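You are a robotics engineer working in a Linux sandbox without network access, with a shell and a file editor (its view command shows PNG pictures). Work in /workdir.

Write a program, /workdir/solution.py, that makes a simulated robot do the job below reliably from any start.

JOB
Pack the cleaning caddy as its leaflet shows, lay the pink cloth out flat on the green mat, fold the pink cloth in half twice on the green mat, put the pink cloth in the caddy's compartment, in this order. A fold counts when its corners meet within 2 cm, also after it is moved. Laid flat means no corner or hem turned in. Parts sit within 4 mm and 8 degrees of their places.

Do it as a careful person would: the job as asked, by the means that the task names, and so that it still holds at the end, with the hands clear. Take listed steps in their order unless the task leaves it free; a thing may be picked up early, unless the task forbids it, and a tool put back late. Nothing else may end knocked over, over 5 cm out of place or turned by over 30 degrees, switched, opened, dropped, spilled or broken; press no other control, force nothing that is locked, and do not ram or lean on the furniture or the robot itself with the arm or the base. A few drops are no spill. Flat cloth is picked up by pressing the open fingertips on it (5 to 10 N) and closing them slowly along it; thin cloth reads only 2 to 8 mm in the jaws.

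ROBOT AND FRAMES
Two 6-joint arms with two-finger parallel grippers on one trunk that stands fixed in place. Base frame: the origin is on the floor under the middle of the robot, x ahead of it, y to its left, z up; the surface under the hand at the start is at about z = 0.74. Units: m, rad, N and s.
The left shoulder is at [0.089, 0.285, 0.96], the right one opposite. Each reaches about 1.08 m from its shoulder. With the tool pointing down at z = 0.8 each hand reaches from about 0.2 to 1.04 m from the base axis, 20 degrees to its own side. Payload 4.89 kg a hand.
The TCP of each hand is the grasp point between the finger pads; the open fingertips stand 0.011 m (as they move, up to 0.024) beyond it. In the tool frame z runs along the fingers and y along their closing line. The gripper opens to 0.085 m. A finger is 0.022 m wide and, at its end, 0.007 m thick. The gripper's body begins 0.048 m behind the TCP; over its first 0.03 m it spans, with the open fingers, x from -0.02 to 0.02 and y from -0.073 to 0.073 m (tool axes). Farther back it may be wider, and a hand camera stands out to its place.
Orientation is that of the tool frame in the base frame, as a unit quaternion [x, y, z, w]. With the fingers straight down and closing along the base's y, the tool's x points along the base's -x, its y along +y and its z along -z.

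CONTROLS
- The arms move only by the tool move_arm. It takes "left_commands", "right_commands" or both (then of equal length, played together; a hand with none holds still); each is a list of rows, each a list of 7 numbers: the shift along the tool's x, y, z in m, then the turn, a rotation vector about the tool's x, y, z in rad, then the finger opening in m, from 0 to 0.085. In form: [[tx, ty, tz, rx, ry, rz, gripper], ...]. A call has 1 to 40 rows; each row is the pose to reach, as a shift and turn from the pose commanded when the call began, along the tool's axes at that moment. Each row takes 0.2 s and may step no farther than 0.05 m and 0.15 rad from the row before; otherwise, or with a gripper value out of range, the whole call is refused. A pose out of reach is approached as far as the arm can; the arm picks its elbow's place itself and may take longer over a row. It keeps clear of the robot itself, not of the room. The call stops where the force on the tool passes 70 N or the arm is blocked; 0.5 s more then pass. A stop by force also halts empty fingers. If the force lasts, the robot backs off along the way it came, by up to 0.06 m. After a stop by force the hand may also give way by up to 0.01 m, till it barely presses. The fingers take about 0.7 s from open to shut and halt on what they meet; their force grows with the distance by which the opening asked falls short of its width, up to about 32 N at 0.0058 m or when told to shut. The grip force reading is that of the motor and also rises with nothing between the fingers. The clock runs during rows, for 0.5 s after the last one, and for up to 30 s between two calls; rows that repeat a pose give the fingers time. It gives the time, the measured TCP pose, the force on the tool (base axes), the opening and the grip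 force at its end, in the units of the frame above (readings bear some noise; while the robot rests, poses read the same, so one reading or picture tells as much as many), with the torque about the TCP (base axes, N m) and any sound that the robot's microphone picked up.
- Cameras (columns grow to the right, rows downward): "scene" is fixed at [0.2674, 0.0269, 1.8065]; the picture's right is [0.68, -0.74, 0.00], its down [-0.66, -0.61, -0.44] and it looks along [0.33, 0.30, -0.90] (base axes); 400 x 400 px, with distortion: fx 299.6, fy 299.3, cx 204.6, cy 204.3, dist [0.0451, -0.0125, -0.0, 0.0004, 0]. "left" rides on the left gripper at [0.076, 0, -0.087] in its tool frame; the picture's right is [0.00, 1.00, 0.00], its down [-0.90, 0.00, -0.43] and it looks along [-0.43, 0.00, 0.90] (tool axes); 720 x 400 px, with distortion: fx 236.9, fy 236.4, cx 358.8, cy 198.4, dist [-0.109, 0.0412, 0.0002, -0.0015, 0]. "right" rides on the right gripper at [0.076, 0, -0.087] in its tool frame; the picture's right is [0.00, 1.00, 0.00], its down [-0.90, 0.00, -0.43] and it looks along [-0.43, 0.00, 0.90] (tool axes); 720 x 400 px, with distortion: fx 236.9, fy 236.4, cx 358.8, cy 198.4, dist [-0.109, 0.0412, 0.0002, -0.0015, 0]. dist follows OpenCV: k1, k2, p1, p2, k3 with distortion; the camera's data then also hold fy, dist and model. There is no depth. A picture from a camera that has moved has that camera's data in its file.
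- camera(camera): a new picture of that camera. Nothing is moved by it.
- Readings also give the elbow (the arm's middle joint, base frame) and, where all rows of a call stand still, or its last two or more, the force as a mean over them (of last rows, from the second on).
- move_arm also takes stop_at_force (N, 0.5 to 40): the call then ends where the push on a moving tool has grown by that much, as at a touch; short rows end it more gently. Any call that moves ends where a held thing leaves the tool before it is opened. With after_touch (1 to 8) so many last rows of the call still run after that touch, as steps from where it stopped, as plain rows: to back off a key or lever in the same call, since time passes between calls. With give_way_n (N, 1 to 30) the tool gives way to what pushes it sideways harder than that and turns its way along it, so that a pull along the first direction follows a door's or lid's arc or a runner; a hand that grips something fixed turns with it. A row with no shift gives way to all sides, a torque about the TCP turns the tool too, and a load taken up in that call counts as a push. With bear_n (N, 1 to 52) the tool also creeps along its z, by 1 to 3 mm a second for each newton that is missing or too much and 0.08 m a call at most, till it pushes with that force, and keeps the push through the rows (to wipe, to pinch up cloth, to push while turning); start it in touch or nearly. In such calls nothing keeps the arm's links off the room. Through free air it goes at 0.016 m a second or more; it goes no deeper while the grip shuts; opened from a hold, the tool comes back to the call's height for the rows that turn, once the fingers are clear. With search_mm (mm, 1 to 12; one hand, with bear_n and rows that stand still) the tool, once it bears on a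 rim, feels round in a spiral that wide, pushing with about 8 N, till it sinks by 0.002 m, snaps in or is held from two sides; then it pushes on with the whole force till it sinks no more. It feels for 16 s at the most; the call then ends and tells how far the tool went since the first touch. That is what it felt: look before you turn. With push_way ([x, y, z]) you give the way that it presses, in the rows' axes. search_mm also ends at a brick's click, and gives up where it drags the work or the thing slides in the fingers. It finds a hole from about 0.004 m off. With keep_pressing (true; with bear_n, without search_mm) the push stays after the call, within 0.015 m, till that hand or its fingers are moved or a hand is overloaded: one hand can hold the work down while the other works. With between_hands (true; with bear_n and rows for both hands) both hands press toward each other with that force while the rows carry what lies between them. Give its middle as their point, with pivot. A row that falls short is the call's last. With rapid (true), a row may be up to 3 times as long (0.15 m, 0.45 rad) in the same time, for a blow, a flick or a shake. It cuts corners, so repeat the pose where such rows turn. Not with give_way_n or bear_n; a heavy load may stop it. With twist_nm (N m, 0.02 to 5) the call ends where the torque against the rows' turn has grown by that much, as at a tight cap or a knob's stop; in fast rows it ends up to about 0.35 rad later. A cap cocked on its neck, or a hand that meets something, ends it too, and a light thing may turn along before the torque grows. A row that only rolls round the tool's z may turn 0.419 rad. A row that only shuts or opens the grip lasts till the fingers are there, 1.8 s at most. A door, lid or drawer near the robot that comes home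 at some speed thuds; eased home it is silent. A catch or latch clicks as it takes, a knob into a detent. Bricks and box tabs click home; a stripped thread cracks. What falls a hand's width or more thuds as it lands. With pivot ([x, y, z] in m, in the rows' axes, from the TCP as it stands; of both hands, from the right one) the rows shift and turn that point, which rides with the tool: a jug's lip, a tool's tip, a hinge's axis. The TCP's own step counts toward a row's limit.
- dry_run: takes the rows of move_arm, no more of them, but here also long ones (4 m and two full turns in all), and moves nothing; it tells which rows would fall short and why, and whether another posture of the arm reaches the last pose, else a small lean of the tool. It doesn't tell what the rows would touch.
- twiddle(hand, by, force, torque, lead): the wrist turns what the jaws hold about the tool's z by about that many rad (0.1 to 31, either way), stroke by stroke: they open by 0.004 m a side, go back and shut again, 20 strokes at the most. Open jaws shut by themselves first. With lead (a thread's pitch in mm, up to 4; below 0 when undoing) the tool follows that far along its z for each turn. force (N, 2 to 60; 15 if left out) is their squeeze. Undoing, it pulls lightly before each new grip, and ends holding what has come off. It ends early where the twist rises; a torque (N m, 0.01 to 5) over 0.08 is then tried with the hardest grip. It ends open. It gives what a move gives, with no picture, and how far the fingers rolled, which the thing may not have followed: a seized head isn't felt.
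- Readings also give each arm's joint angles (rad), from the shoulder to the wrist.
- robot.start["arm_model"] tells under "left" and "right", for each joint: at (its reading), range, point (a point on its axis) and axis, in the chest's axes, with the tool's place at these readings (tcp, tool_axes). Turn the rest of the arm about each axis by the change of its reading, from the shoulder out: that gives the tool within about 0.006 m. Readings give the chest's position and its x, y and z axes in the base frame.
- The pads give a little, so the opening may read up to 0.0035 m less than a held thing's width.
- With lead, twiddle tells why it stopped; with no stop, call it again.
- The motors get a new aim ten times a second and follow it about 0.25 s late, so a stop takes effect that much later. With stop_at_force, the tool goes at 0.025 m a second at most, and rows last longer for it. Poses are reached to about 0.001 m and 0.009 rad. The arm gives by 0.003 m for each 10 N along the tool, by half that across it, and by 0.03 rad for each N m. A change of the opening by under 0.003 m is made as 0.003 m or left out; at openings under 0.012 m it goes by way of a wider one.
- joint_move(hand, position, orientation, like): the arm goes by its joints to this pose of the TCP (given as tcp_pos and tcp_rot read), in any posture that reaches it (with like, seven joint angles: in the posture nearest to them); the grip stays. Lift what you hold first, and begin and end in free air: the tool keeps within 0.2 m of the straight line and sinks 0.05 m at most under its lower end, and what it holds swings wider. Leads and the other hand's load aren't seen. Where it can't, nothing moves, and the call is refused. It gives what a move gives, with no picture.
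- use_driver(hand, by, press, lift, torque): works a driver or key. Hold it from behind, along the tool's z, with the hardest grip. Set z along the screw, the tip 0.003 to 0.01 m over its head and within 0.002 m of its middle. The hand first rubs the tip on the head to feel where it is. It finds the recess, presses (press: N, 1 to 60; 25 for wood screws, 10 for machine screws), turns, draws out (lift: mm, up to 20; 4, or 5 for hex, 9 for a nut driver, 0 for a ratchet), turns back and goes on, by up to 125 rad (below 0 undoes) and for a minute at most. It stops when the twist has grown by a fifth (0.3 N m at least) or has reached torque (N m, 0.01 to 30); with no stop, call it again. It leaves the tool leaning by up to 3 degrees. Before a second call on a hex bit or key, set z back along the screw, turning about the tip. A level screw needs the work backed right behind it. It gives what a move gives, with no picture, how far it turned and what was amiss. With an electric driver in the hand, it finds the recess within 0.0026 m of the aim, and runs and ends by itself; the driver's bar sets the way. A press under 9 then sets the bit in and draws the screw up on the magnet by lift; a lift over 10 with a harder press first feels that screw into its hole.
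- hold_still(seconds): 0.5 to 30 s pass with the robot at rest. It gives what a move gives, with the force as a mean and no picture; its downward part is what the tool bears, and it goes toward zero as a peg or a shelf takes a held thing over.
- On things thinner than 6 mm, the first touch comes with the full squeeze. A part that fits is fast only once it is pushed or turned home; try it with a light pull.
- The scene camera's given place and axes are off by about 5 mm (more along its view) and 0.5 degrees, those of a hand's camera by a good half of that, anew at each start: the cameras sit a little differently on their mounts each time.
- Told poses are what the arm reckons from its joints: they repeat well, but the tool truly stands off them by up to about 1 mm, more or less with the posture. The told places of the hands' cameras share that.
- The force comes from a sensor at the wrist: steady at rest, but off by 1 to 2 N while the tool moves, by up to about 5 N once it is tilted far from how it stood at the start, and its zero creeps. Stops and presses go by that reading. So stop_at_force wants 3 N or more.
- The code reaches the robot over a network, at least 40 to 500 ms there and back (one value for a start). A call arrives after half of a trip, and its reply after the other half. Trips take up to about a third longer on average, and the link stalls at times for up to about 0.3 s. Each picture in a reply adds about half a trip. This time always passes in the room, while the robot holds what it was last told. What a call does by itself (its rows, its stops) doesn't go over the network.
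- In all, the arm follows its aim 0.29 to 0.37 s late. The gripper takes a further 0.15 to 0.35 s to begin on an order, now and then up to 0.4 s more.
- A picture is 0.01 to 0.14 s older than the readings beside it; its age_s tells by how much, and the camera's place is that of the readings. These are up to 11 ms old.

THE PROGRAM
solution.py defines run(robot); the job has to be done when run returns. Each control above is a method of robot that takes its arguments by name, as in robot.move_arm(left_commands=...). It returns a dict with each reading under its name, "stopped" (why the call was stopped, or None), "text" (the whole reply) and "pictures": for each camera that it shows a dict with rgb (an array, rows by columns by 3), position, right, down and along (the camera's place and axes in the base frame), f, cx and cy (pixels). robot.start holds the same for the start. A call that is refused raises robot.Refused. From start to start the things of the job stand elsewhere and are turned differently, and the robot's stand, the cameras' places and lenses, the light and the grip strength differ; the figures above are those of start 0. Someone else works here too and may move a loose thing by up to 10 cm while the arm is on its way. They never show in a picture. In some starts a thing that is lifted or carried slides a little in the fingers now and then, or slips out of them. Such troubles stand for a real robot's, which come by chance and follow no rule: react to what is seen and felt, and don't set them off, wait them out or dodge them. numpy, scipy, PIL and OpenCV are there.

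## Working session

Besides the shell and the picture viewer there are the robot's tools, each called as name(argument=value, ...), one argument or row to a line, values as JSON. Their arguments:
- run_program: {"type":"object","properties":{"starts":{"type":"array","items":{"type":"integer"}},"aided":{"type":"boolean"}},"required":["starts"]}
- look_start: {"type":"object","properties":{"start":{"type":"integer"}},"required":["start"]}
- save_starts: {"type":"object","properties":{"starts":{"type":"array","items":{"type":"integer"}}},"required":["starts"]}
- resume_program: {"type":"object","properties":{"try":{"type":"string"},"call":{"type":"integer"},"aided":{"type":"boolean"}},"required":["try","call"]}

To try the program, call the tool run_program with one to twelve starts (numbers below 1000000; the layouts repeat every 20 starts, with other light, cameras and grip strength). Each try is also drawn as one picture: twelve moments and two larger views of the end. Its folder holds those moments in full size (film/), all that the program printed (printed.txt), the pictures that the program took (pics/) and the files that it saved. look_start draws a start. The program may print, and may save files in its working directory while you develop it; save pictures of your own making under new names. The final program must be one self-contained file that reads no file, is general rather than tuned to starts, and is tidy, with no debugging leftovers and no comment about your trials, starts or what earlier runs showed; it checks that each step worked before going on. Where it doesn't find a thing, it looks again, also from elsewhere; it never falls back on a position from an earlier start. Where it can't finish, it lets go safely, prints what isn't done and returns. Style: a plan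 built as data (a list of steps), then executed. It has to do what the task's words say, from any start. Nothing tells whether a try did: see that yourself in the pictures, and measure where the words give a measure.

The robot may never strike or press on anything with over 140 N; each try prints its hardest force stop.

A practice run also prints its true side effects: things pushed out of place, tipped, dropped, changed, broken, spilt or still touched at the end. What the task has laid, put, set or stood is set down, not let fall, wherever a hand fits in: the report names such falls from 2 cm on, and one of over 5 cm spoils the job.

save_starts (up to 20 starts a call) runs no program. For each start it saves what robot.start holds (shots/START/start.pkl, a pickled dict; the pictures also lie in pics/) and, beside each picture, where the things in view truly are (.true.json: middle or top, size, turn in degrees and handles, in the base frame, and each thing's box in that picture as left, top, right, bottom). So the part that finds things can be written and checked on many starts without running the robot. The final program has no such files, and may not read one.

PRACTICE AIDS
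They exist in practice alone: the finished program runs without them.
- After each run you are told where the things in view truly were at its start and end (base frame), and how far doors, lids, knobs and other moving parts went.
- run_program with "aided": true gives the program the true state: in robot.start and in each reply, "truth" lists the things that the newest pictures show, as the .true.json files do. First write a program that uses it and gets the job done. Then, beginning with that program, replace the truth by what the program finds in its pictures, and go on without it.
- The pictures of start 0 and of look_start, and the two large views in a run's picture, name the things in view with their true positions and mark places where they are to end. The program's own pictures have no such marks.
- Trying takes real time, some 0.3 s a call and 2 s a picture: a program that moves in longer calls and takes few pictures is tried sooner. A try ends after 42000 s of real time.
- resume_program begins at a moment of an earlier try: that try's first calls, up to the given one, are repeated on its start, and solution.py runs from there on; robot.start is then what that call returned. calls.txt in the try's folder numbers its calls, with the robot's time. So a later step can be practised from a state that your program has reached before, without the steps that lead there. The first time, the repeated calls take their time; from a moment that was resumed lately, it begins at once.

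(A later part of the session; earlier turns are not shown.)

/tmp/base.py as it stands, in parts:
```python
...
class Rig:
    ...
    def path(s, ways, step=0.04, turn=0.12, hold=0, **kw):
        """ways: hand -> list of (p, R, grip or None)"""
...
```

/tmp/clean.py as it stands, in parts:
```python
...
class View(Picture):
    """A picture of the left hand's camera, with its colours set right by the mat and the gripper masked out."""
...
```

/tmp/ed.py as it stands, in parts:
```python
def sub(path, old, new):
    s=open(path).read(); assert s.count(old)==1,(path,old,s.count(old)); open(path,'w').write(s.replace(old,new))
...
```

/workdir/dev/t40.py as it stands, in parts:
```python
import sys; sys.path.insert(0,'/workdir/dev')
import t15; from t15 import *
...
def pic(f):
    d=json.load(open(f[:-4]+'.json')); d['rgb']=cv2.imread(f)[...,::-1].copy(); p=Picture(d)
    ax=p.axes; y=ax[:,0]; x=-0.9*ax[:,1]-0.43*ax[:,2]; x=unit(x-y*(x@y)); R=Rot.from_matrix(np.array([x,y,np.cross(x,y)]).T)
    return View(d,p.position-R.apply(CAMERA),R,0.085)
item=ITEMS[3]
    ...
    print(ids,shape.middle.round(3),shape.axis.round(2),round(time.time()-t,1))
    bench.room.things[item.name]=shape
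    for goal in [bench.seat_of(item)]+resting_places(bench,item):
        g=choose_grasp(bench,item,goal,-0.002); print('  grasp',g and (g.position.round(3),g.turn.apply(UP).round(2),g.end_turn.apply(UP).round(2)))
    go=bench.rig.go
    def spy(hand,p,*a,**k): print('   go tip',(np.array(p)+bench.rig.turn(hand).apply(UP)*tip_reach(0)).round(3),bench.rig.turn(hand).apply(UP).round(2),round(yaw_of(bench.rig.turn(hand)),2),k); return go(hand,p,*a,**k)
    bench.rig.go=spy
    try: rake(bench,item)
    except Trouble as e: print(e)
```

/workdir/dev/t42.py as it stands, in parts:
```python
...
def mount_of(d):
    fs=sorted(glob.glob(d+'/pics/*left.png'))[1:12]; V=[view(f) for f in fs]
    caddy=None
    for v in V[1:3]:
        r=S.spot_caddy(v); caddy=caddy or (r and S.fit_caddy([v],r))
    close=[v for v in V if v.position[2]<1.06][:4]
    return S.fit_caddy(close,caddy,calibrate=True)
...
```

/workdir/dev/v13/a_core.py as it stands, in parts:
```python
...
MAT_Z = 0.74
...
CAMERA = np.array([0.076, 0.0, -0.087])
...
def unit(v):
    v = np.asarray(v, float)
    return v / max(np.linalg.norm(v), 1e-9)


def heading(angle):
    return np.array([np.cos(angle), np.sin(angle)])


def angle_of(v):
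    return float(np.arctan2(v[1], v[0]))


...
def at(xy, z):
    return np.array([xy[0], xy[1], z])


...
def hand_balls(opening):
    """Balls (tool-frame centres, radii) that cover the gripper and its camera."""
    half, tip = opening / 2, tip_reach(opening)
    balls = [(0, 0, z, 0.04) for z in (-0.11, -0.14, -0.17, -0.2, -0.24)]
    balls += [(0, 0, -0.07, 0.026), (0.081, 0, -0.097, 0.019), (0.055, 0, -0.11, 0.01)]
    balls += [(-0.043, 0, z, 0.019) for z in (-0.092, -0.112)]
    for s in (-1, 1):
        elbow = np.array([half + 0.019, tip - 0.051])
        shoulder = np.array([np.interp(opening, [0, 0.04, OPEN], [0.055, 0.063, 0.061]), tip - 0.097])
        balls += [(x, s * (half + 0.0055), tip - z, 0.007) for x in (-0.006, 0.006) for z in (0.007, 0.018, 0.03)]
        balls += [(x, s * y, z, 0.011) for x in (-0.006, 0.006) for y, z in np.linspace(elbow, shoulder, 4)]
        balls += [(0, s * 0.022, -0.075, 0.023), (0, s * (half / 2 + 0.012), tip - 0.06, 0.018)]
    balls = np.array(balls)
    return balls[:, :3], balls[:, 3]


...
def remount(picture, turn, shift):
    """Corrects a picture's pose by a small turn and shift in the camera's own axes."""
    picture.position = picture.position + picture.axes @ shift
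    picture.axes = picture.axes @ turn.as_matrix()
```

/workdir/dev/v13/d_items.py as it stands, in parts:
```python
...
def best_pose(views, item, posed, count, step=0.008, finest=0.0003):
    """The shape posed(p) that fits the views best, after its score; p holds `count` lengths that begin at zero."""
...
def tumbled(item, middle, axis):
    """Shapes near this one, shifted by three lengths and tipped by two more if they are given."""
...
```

View /workdir/my/a.png

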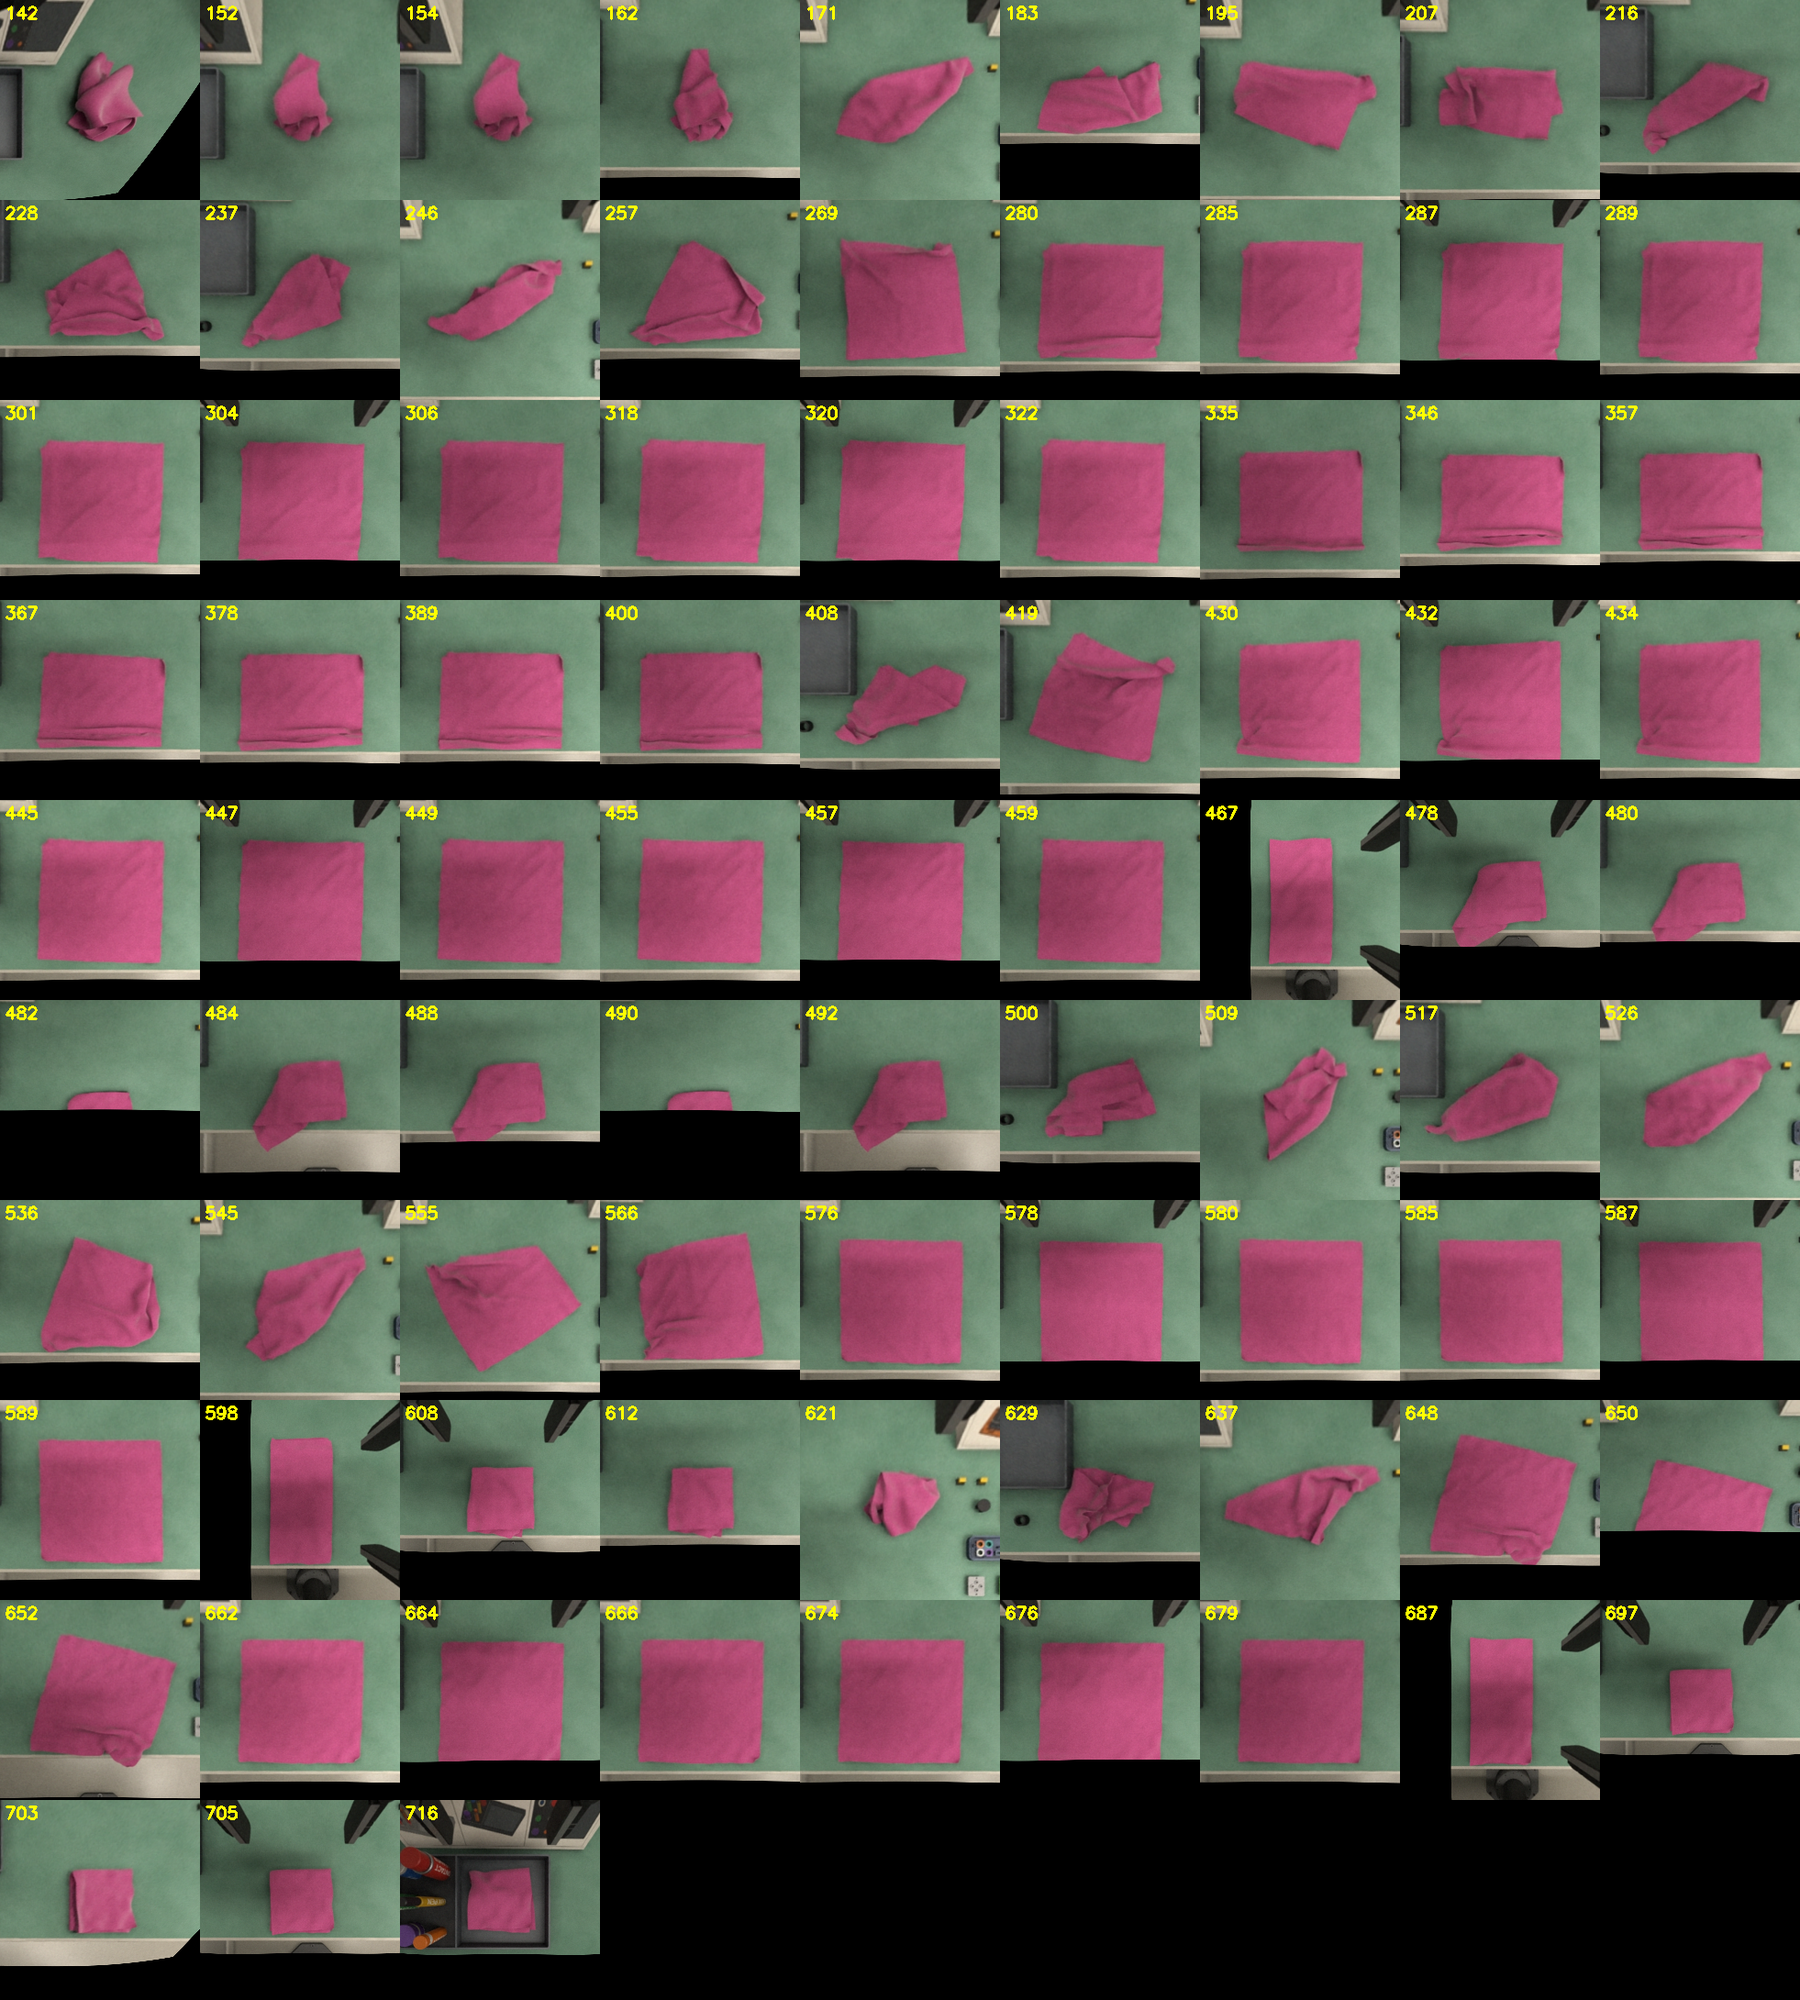

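```bash
cd /workdir; cat dev/z_debug.py | sed -n 1,109p; grep -n "log(\|note_\|show(" dev/g_pack.py dev/d_items.py dev/f_bench.py dev/j_fold.py | cut -c1-190; cat dev/ed.py
```

```text
# ---------------------------------------------------------------- debugging aids
import time, pickle
MODEL = {'left': {'at': [-0.21502, -0.09809, 0.0, 1.86785, 1.77238, 1.56957, -0.21433], 'range': [[-2.96706, 2.96706], [-1.65806, 1.95477], [0.0, 0.0], [0.03491, 2.86234], [-1.15192, 4.76475], [-2.96706, 2.96706], [-3.05433, 3.05433]], 'point': [[0.06, 0.42, 0.0], [0.0894, 0.2852, 0.0], [0.0894, 0.2852, 0.0], [0.0208, 0.4043, 0.423], [0.3962, 0.4863, 0.3455], [0.4233, 0.3622, 0.3455], [0.5213, 0.3835, 0.2458]], 'axis': [[0.0, 0.0, -1.0], [-0.2133, 0.977, 0.0], [0.0, 0.0, 0.0], [-0.2133, 0.977, 0.0], [0.2133, -0.977, 0.0], [0.977, 0.2133, 0.0029], [-0.003, 0.0006, 1.0]], 'slides': [False, False, False, False, False, False, False], 'tcp': [0.5218, 0.3834, 0.1038], 'tool_axes': [[-1.0, -0.0007, -0.003], [-0.0007, 1.0, -0.0006], [0.003, -0.0006, -1.0]]}, 'right': {'at': [0.47578, 0.366, 0.0, 1.45491, 1.82143, 1.57097, 0.47543], 'range': [[-2.96706, 2.96706], [-1.65806, 1.95477], [0.0, 0.0], [0.03491, 2.86234], [-1.15192, 4.76475], [-2.96706, 2.96706], [-3.05433, 3.05433]], 'point': [[0.06, -0.42, 0.0], [-0.0032, -0.2973, 0.0], [-0.0032, -0.2973, 0.0], [0.192, -0.3441, 0.3968], [0.5296, -0.1702, 0.2998], [0.4715, -0.0573, 0.2998], [0.5604, -0.0115, 0.1998]], 'axis': [[0.0, 0.0, 1.0], [-0.458, 0.8889, 0.0], [0.0, 0.0, 0.0], [-0.458, 0.8889, 0.0], [0.458, -0.8889, 0.0], [-0.8889, -0.458, -0.0005], [0.0005, 0.0, -1.0]], 'slides': [False, False, False, False, False, False, False], 'tcp': [0.5605, -0.0115, 0.0578], 'tool_axes': [[-1.0, -0.0003, -0.0005], [-0.0003, 1.0, 0.0], [0.0005, 0.0, -1.0]]}}
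_LOG = open('log.txt', 'w', buffering=1)
def log(*a): print(*a, file=_LOG)
class Spy:
    def __init__(s, robot):
        s._r = robot; s.start = robot.start; s.Refused = robot.Refused; s.truth = {t['name']: t for t in robot.start.get('truth') or []}; s.n = 0; s.clock = 0
        s.resumed = 'arm_model' not in s.start
        if 'left_tcp_pos' not in s.start: s.start = s.hold_still(seconds=0.5)
        s.start = dict(s.start); s.start.setdefault('arm_model', MODEL)
    def __getattr__(s, name):
        f = getattr(s._r, name)
        def call(**kw):
            t = time.time(); r = f(**kw); s.n += 1
            for x in r.get('truth') or []: s.truth[x['name']] = x
            if 'clock' in r:
                if not r['stopped'] and any(w in r['text'] for w in ('short', 'near', 'reach')): log('   TEXT', ' / '.join(l for l in r['text'].split('\n') if any(w in l for w in ('short', 'near', 'reach')))[:300])
                s.clock = r['clock']
                hs = [h for h in HANDS if h + '_commands' in kw or kw.get('hand') == h] or HANDS
                log('#%d t=%.1f' % (s.n, r['clock']), *['%s%s F%s%s w%.4f' % (h[0], r[h + '_tcp_pos'], r[h + '_contact_force'], ' M%s' % r[h + '_moment'] if 'bear_n' in kw else '', r[h + '_grip_width']) for h in hs],
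                      *['%s=%s' % (k, v) for k, v in kw.items() if 'commands' not in k and k != 'push_way'], ('STOP ' + r['stopped'][:150]) if r['stopped'] else '', *[l for l in r['text'].split('\n') if 'sound' in l or 'heard' in l or 'felt' in l], '(%.0fs)' % (time.time() - t))
            elif name == 'camera':
                c = [x for x in r.get('truth') or [] if x['name'] == 'pink cloth']
                log('#%d pic %s' % (s.n, kw['camera']), *(['cloth', c[0]['own_corners'], 'open', c[0]['lies_open'], 'top', c[0]['top_z']] if c and SHOW_CLOTH[0] else []))
            return r
        return call
SHOW_CLOTH = [True]
SHOT = [0]; RECORDS = []; VARIANT = 0; TRIAL = dict(along=0.018, inward=0.028, span=0.04, depth=0.02, opening=0.05, press=0, gather=0.04, tilt=0.0038, pin=0.031, force=12, inset=0.015, lean=0.25, flip=np.pi / 2, cut=0.006); RNG = np.random.default_rng()
def truth_corners(bench):
    c = bench.rig.robot.truth.get('pink cloth')
    return (np.array(c['own_corners']), c['lies_open']) if c else (np.zeros((4, 3)), 0)
def show(bench, text):
    c, o = truth_corners(bench); d = lambda i, j: int(round(1000 * float(np.linalg.norm(c[i] - c[j]))))
    log('   TRUE', text, c.round(3).tolist(), '01', d(0, 1), '23', d(2, 3), '03', d(0, 3), '12', d(1, 2), '02', d(0, 2), '13', d(1, 3), 'open', o)
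def draw(bench, marks=(), text=''):
    view = bench.view; mid = view.on_level(view.centre, MAT_Z)[0] if view.position[2] < 1.08 else bench.zone.middle
    g = Grid(mid, 0.26, 0.001)
    im = (np.clip(view.sample(view.colour, g.points(MAT_Z + 0.002)) * 1.25, 0, 1) * 255).astype(np.uint8)[:, :, ::-1].copy()
    px = lambda p: tuple(int(round(v)) for v in ((np.asarray(p)[:2] - g.low) / g.cell)[::-1])
    for i, p in enumerate(truth_corners(bench)[0]):
        cv2.circle(im, px(view.on_level(view.project(p), MAT_Z)[0]), 6, [(255, 0, 0), (0, 255, 255), (255, 255, 0), (0, 0, 0)][i], 2)
    for p in marks: cv2.drawMarker(im, px(p), (255, 255, 255), cv2.MARKER_TILTED_CROSS, 16, 2)
    im = im[::-1, ::-1].copy()
    cv2.putText(im, '%d o%.2f %s' % (bench.rig.robot.n, truth_corners(bench)[1], text), (4, 26), 0, 0.9, (0, 255, 255), 2)
    cv2.imwrite('snap_%02d.jpg' % SHOT[0], im)
def record(bench, outline):
    SHOT[0] += 1; draw(bench); v = bench.view; rig = bench.rig
    RECORDS.append(dict(n=rig.robot.n, pic=dict(rgb=v.rgb, position=v.position, right=v.axes[:, 0], down=v.axes[:, 1], along=v.axes[:, 2], f=v.focal[0], fy=v.focal[1], cx=v.centre[0], cy=v.centre[1], dist=v.dist),
                        tcp=rig.position('left'), quat=rig.turn('left').as_quat(), width=rig.width('left'), truth=rig.robot.truth.get('pink cloth'), zone=vars(bench.zone)))
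    pickle.dump(RECORDS, open('cloth.pkl', 'wb')); show(bench, 'seen %d' % SHOT[0])
def note_choice(bench, tips, beliefs, taken, score):
    draw(bench, [tips[i].xy for i in taken], 's%.2f' % score)
    RECORDS[-1].update(taken=taken, beliefs=beliefs, tips=[tuple(t) for t in tips]); c = truth_corners(bench)[0]
    log('   CHOICE', taken, round(score, 2), *['%s%d/%.2f/%dmm' % ('*' * (i in taken), np.degrees(t.angle), beliefs[i], 1000 * np.linalg.norm(c[:, :2] - t.xy, axis=1).min()) for i, t in enumerate(tips) if t.angle < 2.5 or i in taken])
def new_trial():
    TRIAL.update(depth=float(RNG.choice([0.022, 0.028])), opening=float(RNG.choice([0.028, 0.034, 0.04])), press=int(RNG.integers(2))); log('   TRIAL', TRIAL)
def note_pinch(bench, spots, attempt):
    c = truth_corners(bench)[0]
    for h, spot in spots.items():
        d = np.linalg.norm(c - tip_of(bench.rig, h), axis=1)
        log('   PINCH', h, 'try', attempt, 'open %.3f w %.4f' % (spot.opening, bench.rig.width(h)), 'corner', d.argmin(), '%dmm' % (1000 * d.min()))
def note_hang(bench, spots):
    c = truth_corners(bench)[0]
    log('   HANG', *['%s %s' % (h[0], (1000 * np.linalg.norm(c - tip_of(bench.rig, h), axis=1)).astype(int).tolist()) for h in spots], 'drop', (1000 * (tip_of(bench.rig, list(spots)[0])[2] - c[:, 2])).astype(int).tolist())
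def pic_of(v):
    return dict(rgb=v.rgb, position=v.position, right=v.axes[:, 0], down=v.axes[:, 1], along=v.axes[:, 2], f=v.focal[0], fy=v.focal[1], cx=v.centre[0], cy=v.centre[1], dist=v.dist)
def second_view(bench):
    rig = bench.rig; rig.go('left', rig.position('left') + [0, 0.17, -0.06]); v = bench.look()
    RECORDS[-1]['second'] = dict(pic=pic_of(v), tcp=rig.position('left'), quat=rig.turn('left').as_quat(), width=rig.width('left'))
DROP = [None]
def note_fallen(bench, item, shape):
    t = bench.rig.robot.truth.get(item.name)
    log('   FALLEN', item.name, None if shape is None else (shape.middle.round(4).tolist(), shape.axis.round(2).tolist()), 'true', {k: t[k] for k in t if k not in ('name', 'box')} if t else None)
def note_lifted(bench, item, held, grasp):
    if DROP[0] == item.name:
        DROP[0] = None; rig = bench.rig; log('   TEST DROP', item.name)
        end = held.tcp_for(bench.caddy.place(item.well), MAT_Z + 0.14, grasp.end_turn); share = RNG.uniform(0.4, 1)
        travel(rig, bench.room, 'left', at(rig.position('left') + share * (end - rig.position('left')) + [0, -0.01, 0], end[2]), grasp.end_turn, load=held.balls)
        rig.fingers(['left'], [grasp.opening]); rig.go('left', rig.position('left') + 0.02 * UP, rest=4); rig.fingers(['left'], [0])
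def setup19(robot):
    rig = Rig(robot); SHOW_CLOTH[0] = False
    bench = Bench(rig); bench.corner = np.array([0.406, 0.577]); bench.room = Room(0.598, 0.775); bench.room.things['caddy'] = Caddy((0.66, 0.385), 0)
    for item in ITEMS: bench.room.things[item.name] = bench.seat_of(item)
    bench.zone = Zone(0.406, 0.775, -0.25, 0.17)
    return bench
def setup_at(robot, ox, oy, right=-0.208):
    rig = Rig(robot); SHOW_CLOTH[0] = False
    bench = Bench(rig); bench.corner = np.array([0.456 + ox, 0.627 + oy]); bench.room = Room(0.648 + oy, 0.84 + ox); bench.room.things['caddy'] = Caddy((0.71 + ox, 0.435 + oy), 0)
    for item in ITEMS: bench.room.things[item.name] = bench.seat_of(item); bench.packed.add(item.name)
    bench.zone = Zone(0.456 + ox, 0.84 + ox, right + oy, 0.27 + oy)
    return bench
FILM = []
def film(bench, text, hands=HANDS):
    for h in hands:
        im = np.asarray(bench.rig.robot.camera(camera=h)['pictures'][h]['rgb'])[100:400, 160:560, ::-1].copy()
        cv2.putText(im, '%s %s w%.1f' % (h[0], text, 1000 * bench.rig.width(h)), (3, 14), 0, 0.5, (0, 255, 255), 1); FILM.append(im)
    pickle.dump(FILM, open('film.pkl', 'wb'))
LIMIT = 1100
class TimeUp(Exception): pass
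_see_cloth, _run = globals().get('see_cloth'), globals().get('run')
def see_cloth(bench, *a, **k):
    if getattr(bench.rig.robot, 'clock', 0) > LIMIT and not bench.folds: raise TimeUp
    return _see_cloth(bench, *a, **k)
def run(robot):
    SHOW_CLOTH[0] = False
    try: _run(Spy(robot))
    except TimeUp: print('TIME UP')
dev/g_pack.py:59:        log('   between', round(agreement(view, item, bench.room.things[item.name]), 2))
dev/g_pack.py:76:        if item.name not in bench.note_items(bench.look()):
dev/g_pack.py:141:    note_lifted(bench, item, held, grasp)
dev/g_pack.py:156:    if not bench.note_caddy(bench.look()):
dev/g_pack.py:157:        if not any(bench.note_caddy(view) for view in bench.views(bench.caddy.middle, [((-0.03, 0.0), 1.0, 0.0, 0.0)], held.balls)):
dev/g_pack.py:171:    log('   seated check', item.name, round(fit, 2), ((shape.foot - seat.foot) * 1000).round(1))
dev/g_pack.py:215:    log('   RAKE', round(score, 3), round(behind, 4), way.round(2))
dev/g_pack.py:246:        log('   RETRIEVE', 'rake' if not grasp else 'direct' if grasp.goal is seat else 'relay')
dev/d_items.py:157:    log('   fits', [round(fit[0]) for fit in fits])
dev/d_items.py:161:    log('   agreements', [round(agreement(view, item, shape), 2) for view in views])
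dev/f_bench.py:57:    def note_items(self, view, but=None):
dev/f_bench.py:71:    def note_caddy(self, view, anywhere=False):
dev/f_bench.py:84:        if not any(self.note_caddy(view, anywhere=True) for view in self.views(self.corner, LOOKOUTS, load)):
dev/f_bench.py:90:            missing -= self.note_items(view)
dev/f_bench.py:99:            self.note_items(view, but=item.name)
dev/f_bench.py:102:                note_fallen(self, item, shape)
dev/f_bench.py:122:    bench.note_items(view)
dev/j_fold.py:24:    log('   folded? sides', sides.round(4), 'stray %.4f' % stray)
dev/j_fold.py:48:    log('   drapes', [(round(float(plan[0]), 4), len(plan[2]['left'])) for plan in plans])
dev/j_fold.py:61:    show(bench, 'pinched')
dev/j_fold.py:63:    show(bench, 'hang')
dev/j_fold.py:65:    show(bench, 'laid')
dev/j_fold.py:79:        show(bench, 'worked')
dev/j_fold.py:100:    log('   drapes', gap)
dev/j_fold.py:106:    show(bench, 'pinched')
dev/j_fold.py:108:    show(bench, 'lifted')
dev/j_fold.py:110:    show(bench, 'hang')
dev/j_fold.py:112:    show(bench, 'laid')
dev/j_fold.py:132:    show(bench, 'pinched')
dev/j_fold.py:135:        show(bench, 'drawn')
dev/j_fold.py:138:    log('   in caddy', np.abs(caddy.own(bench.cloth.line) - Caddy.COMPARTMENT).max(0), bench.cloth.middle - middle)
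def sub(path, old, new):
    s=open(path).read(); assert s.count(old)==1,(path,old,s.count(old)); open(path,'w').write(s.replace(old,new))
def block(path, start, end, new):
    s=open(path).read(); i=s.index(start); j=s.index(end,i) if end else len(s); open(path,'w').write(s[:i]+new+s[j:])
```

```bash
cd /workdir; cat > /tmp/e.py <<'EOF'
import sys; sys.path.insert(0,'/workdir/dev')
from ed import sub, block
sub('/workdir/dev/a_core.py', "for x in (-0.006, 0.006) for z in (0.007, 0.018, 0.03)]", "for x in (-0.006, 0, 0.006) for z in (0.007, 0.018, 0.03)]")
sub('/workdir/dev/t40.py', "return View(d,p.position-R.apply(CAMERA),R,0.085)", "v=View(d,p.position-R.apply(CAMERA),R,0.085); remount(v,*M); return v\nfrom t42 import mount_of\nCAD,M=mount_of('/workdir/runs/056_start807'); print(CAD.middle,M[1])")
sub('/workdir/dev/t40.py', "    bench.room.things[item.name]=shape\n", """    bench.room.things[item.name]=shape
    V=[pic('/workdir/runs/056_start807/pics/%d_left.png'%i) for i in ids]
    for nm,fit in (('free',best_pose(V,item,tumbled(item,shape.middle,shape.axis),5,0.001)),('level',best_pose(V,item,tumbled(item,shape.middle,unit(at(shape.axis,0))),3,0.002)),
        ('mat',best_pose(V,item,lambda p:tumbled(item,at(shape.middle,MAT_Z+item.radius),at(heading(angle_of(shape.axis)+p[2]*2/item.height),0))(np.r_[p[:2],0]),3,0.002))):
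        print('  ',nm,round(fit[0]),fit[1].middle.round(4),fit[1].axis.round(2))
    continue
""")
EOF
python3 /tmp/e.py; python3 dev/t40.py; sed -n 140,165p dev/d_items.py
```

```text
[0.76104088 0.48424828] [-0.00016458 -0.00187294  0.00488134]
   fits [2606, 2641, 2643, 2175, 2175, 2106]
   agreements [0.77, 0.71, 0.38]
(110, 112, 114) [0.608 0.555 0.75 ] [0.41 0.91 0.  ] 9.9
   free 2645 [0.6081 0.5551 0.7493] [0.41 0.91 0.02]
   level 2624 [0.6081 0.5551 0.75  ] [0.41 0.91 0.  ]
   mat 2612 [0.6086 0.5556 0.7485] [0.42 0.91 0.  ]
   fits [3520, 3540, 3534, 3094, 3113, 3093]
   agreements [0.82, 0.81, 0.71]
(135, 137, 139) [0.644 0.541 0.753] [0.08 0.98 0.15] 5.1
   free 3540 [0.6441 0.5407 0.7528] [0.08 0.98 0.15]
   level 3313 [0.6456 0.5437 0.7503] [0.08 1.   0.  ]
   mat 3342 [0.6461 0.5437 0.7485] [0.13 0.99 0.  ]
   fits [3520, 3540, 3542, 3106, 3125, 3117]
   agreements [0.81, 0.78, 0.72]
(152, 154, 156) [0.644 0.543 0.754] [0.07 0.99 0.15] 5.5
   free 3542 [0.6441 0.5427 0.7536] [0.07 0.99 0.15]
   level 3288 [0.6449 0.5432 0.7526] [0.07 1.   0.  ]
   mat 3334 [0.6459 0.5447 0.7485] [0.11 0.99 0.  ]
   fits [3454, 3466, 3466, 3045, 3072, 3075]
   agreements [0.82, 0.78, 0.71]
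(399, 401, 403) [0.644 0.542 0.754] [0.07 0.98 0.17] 5.0
   free 3466 [0.6435 0.5421 0.7542] [0.07 0.98 0.17]
   level 3235 [0.6435 0.5421 0.7542] [0.07 1.   0.  ]
   mat 3269 [0.6458 0.5448 0.7485] [0.1  0.99 0.  ]
        return shape_of(item, middle + p[:3] - tipped * item.height / 2, tipped)
    return posed


def spot_fallen(views, item, near):
    """The item's shape, however it rests, from close views of the place `near`; None if they do not show it."""
    sights = [(view, next((pixel for pixel, xy in patches_of(view, item) if np.linalg.norm(xy - near) < 0.09), None)) for view in views]
    views, rays = [view for view, pixel in sights if pixel is not None], [view.rays(pixel)[0] for view, pixel in sights if pixel is not None]
    if len(views) < 2:
        return None
    across = [np.eye(3) - np.outer(unit(ray), unit(ray)) for ray in rays]
    middle = np.linalg.solve(sum(across), sum(matrix @ view.position for matrix, view in zip(across, views)))
    axes = [UP] + [at(heading(angle), 0) for angle in np.arange(8) * np.pi / 8]
    _, shape = max((best_pose(views, item, tumbled(item, middle, axis), 3, finest=0.004) for axis in axes), key=lambda fit: fit[0])
    _, shape = best_pose(views, item, tumbled(item, shape.middle, shape.axis), 5, finest=0.002)
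    fits = [best_pose(views, item, tumbled(item, shape.middle + slide * shape.axis, end * shape.axis), 5, 0.002)
            for end in (1, -1) for slide in (-0.012, 0, 0.012)]
    log('   fits', [round(fit[0]) for fit in fits])
    _, shape = max(fits, key=lambda fit: fit[0])
    if shape.axis[2] > 0.97 or abs(shape.axis[2]) * item.height < 0.008:
        _, shape = best_pose(views, item, tumbled(item, shape.middle, UP if shape.axis[2] > 0.5 else unit(at(shape.axis, 0))), 3, 0.001)
    log('   agreements', [round(agreement(view, item, shape), 2) for view in views])
    return shape if max(agreement(view, item, shape) for view in views) > 0.55 else None
```

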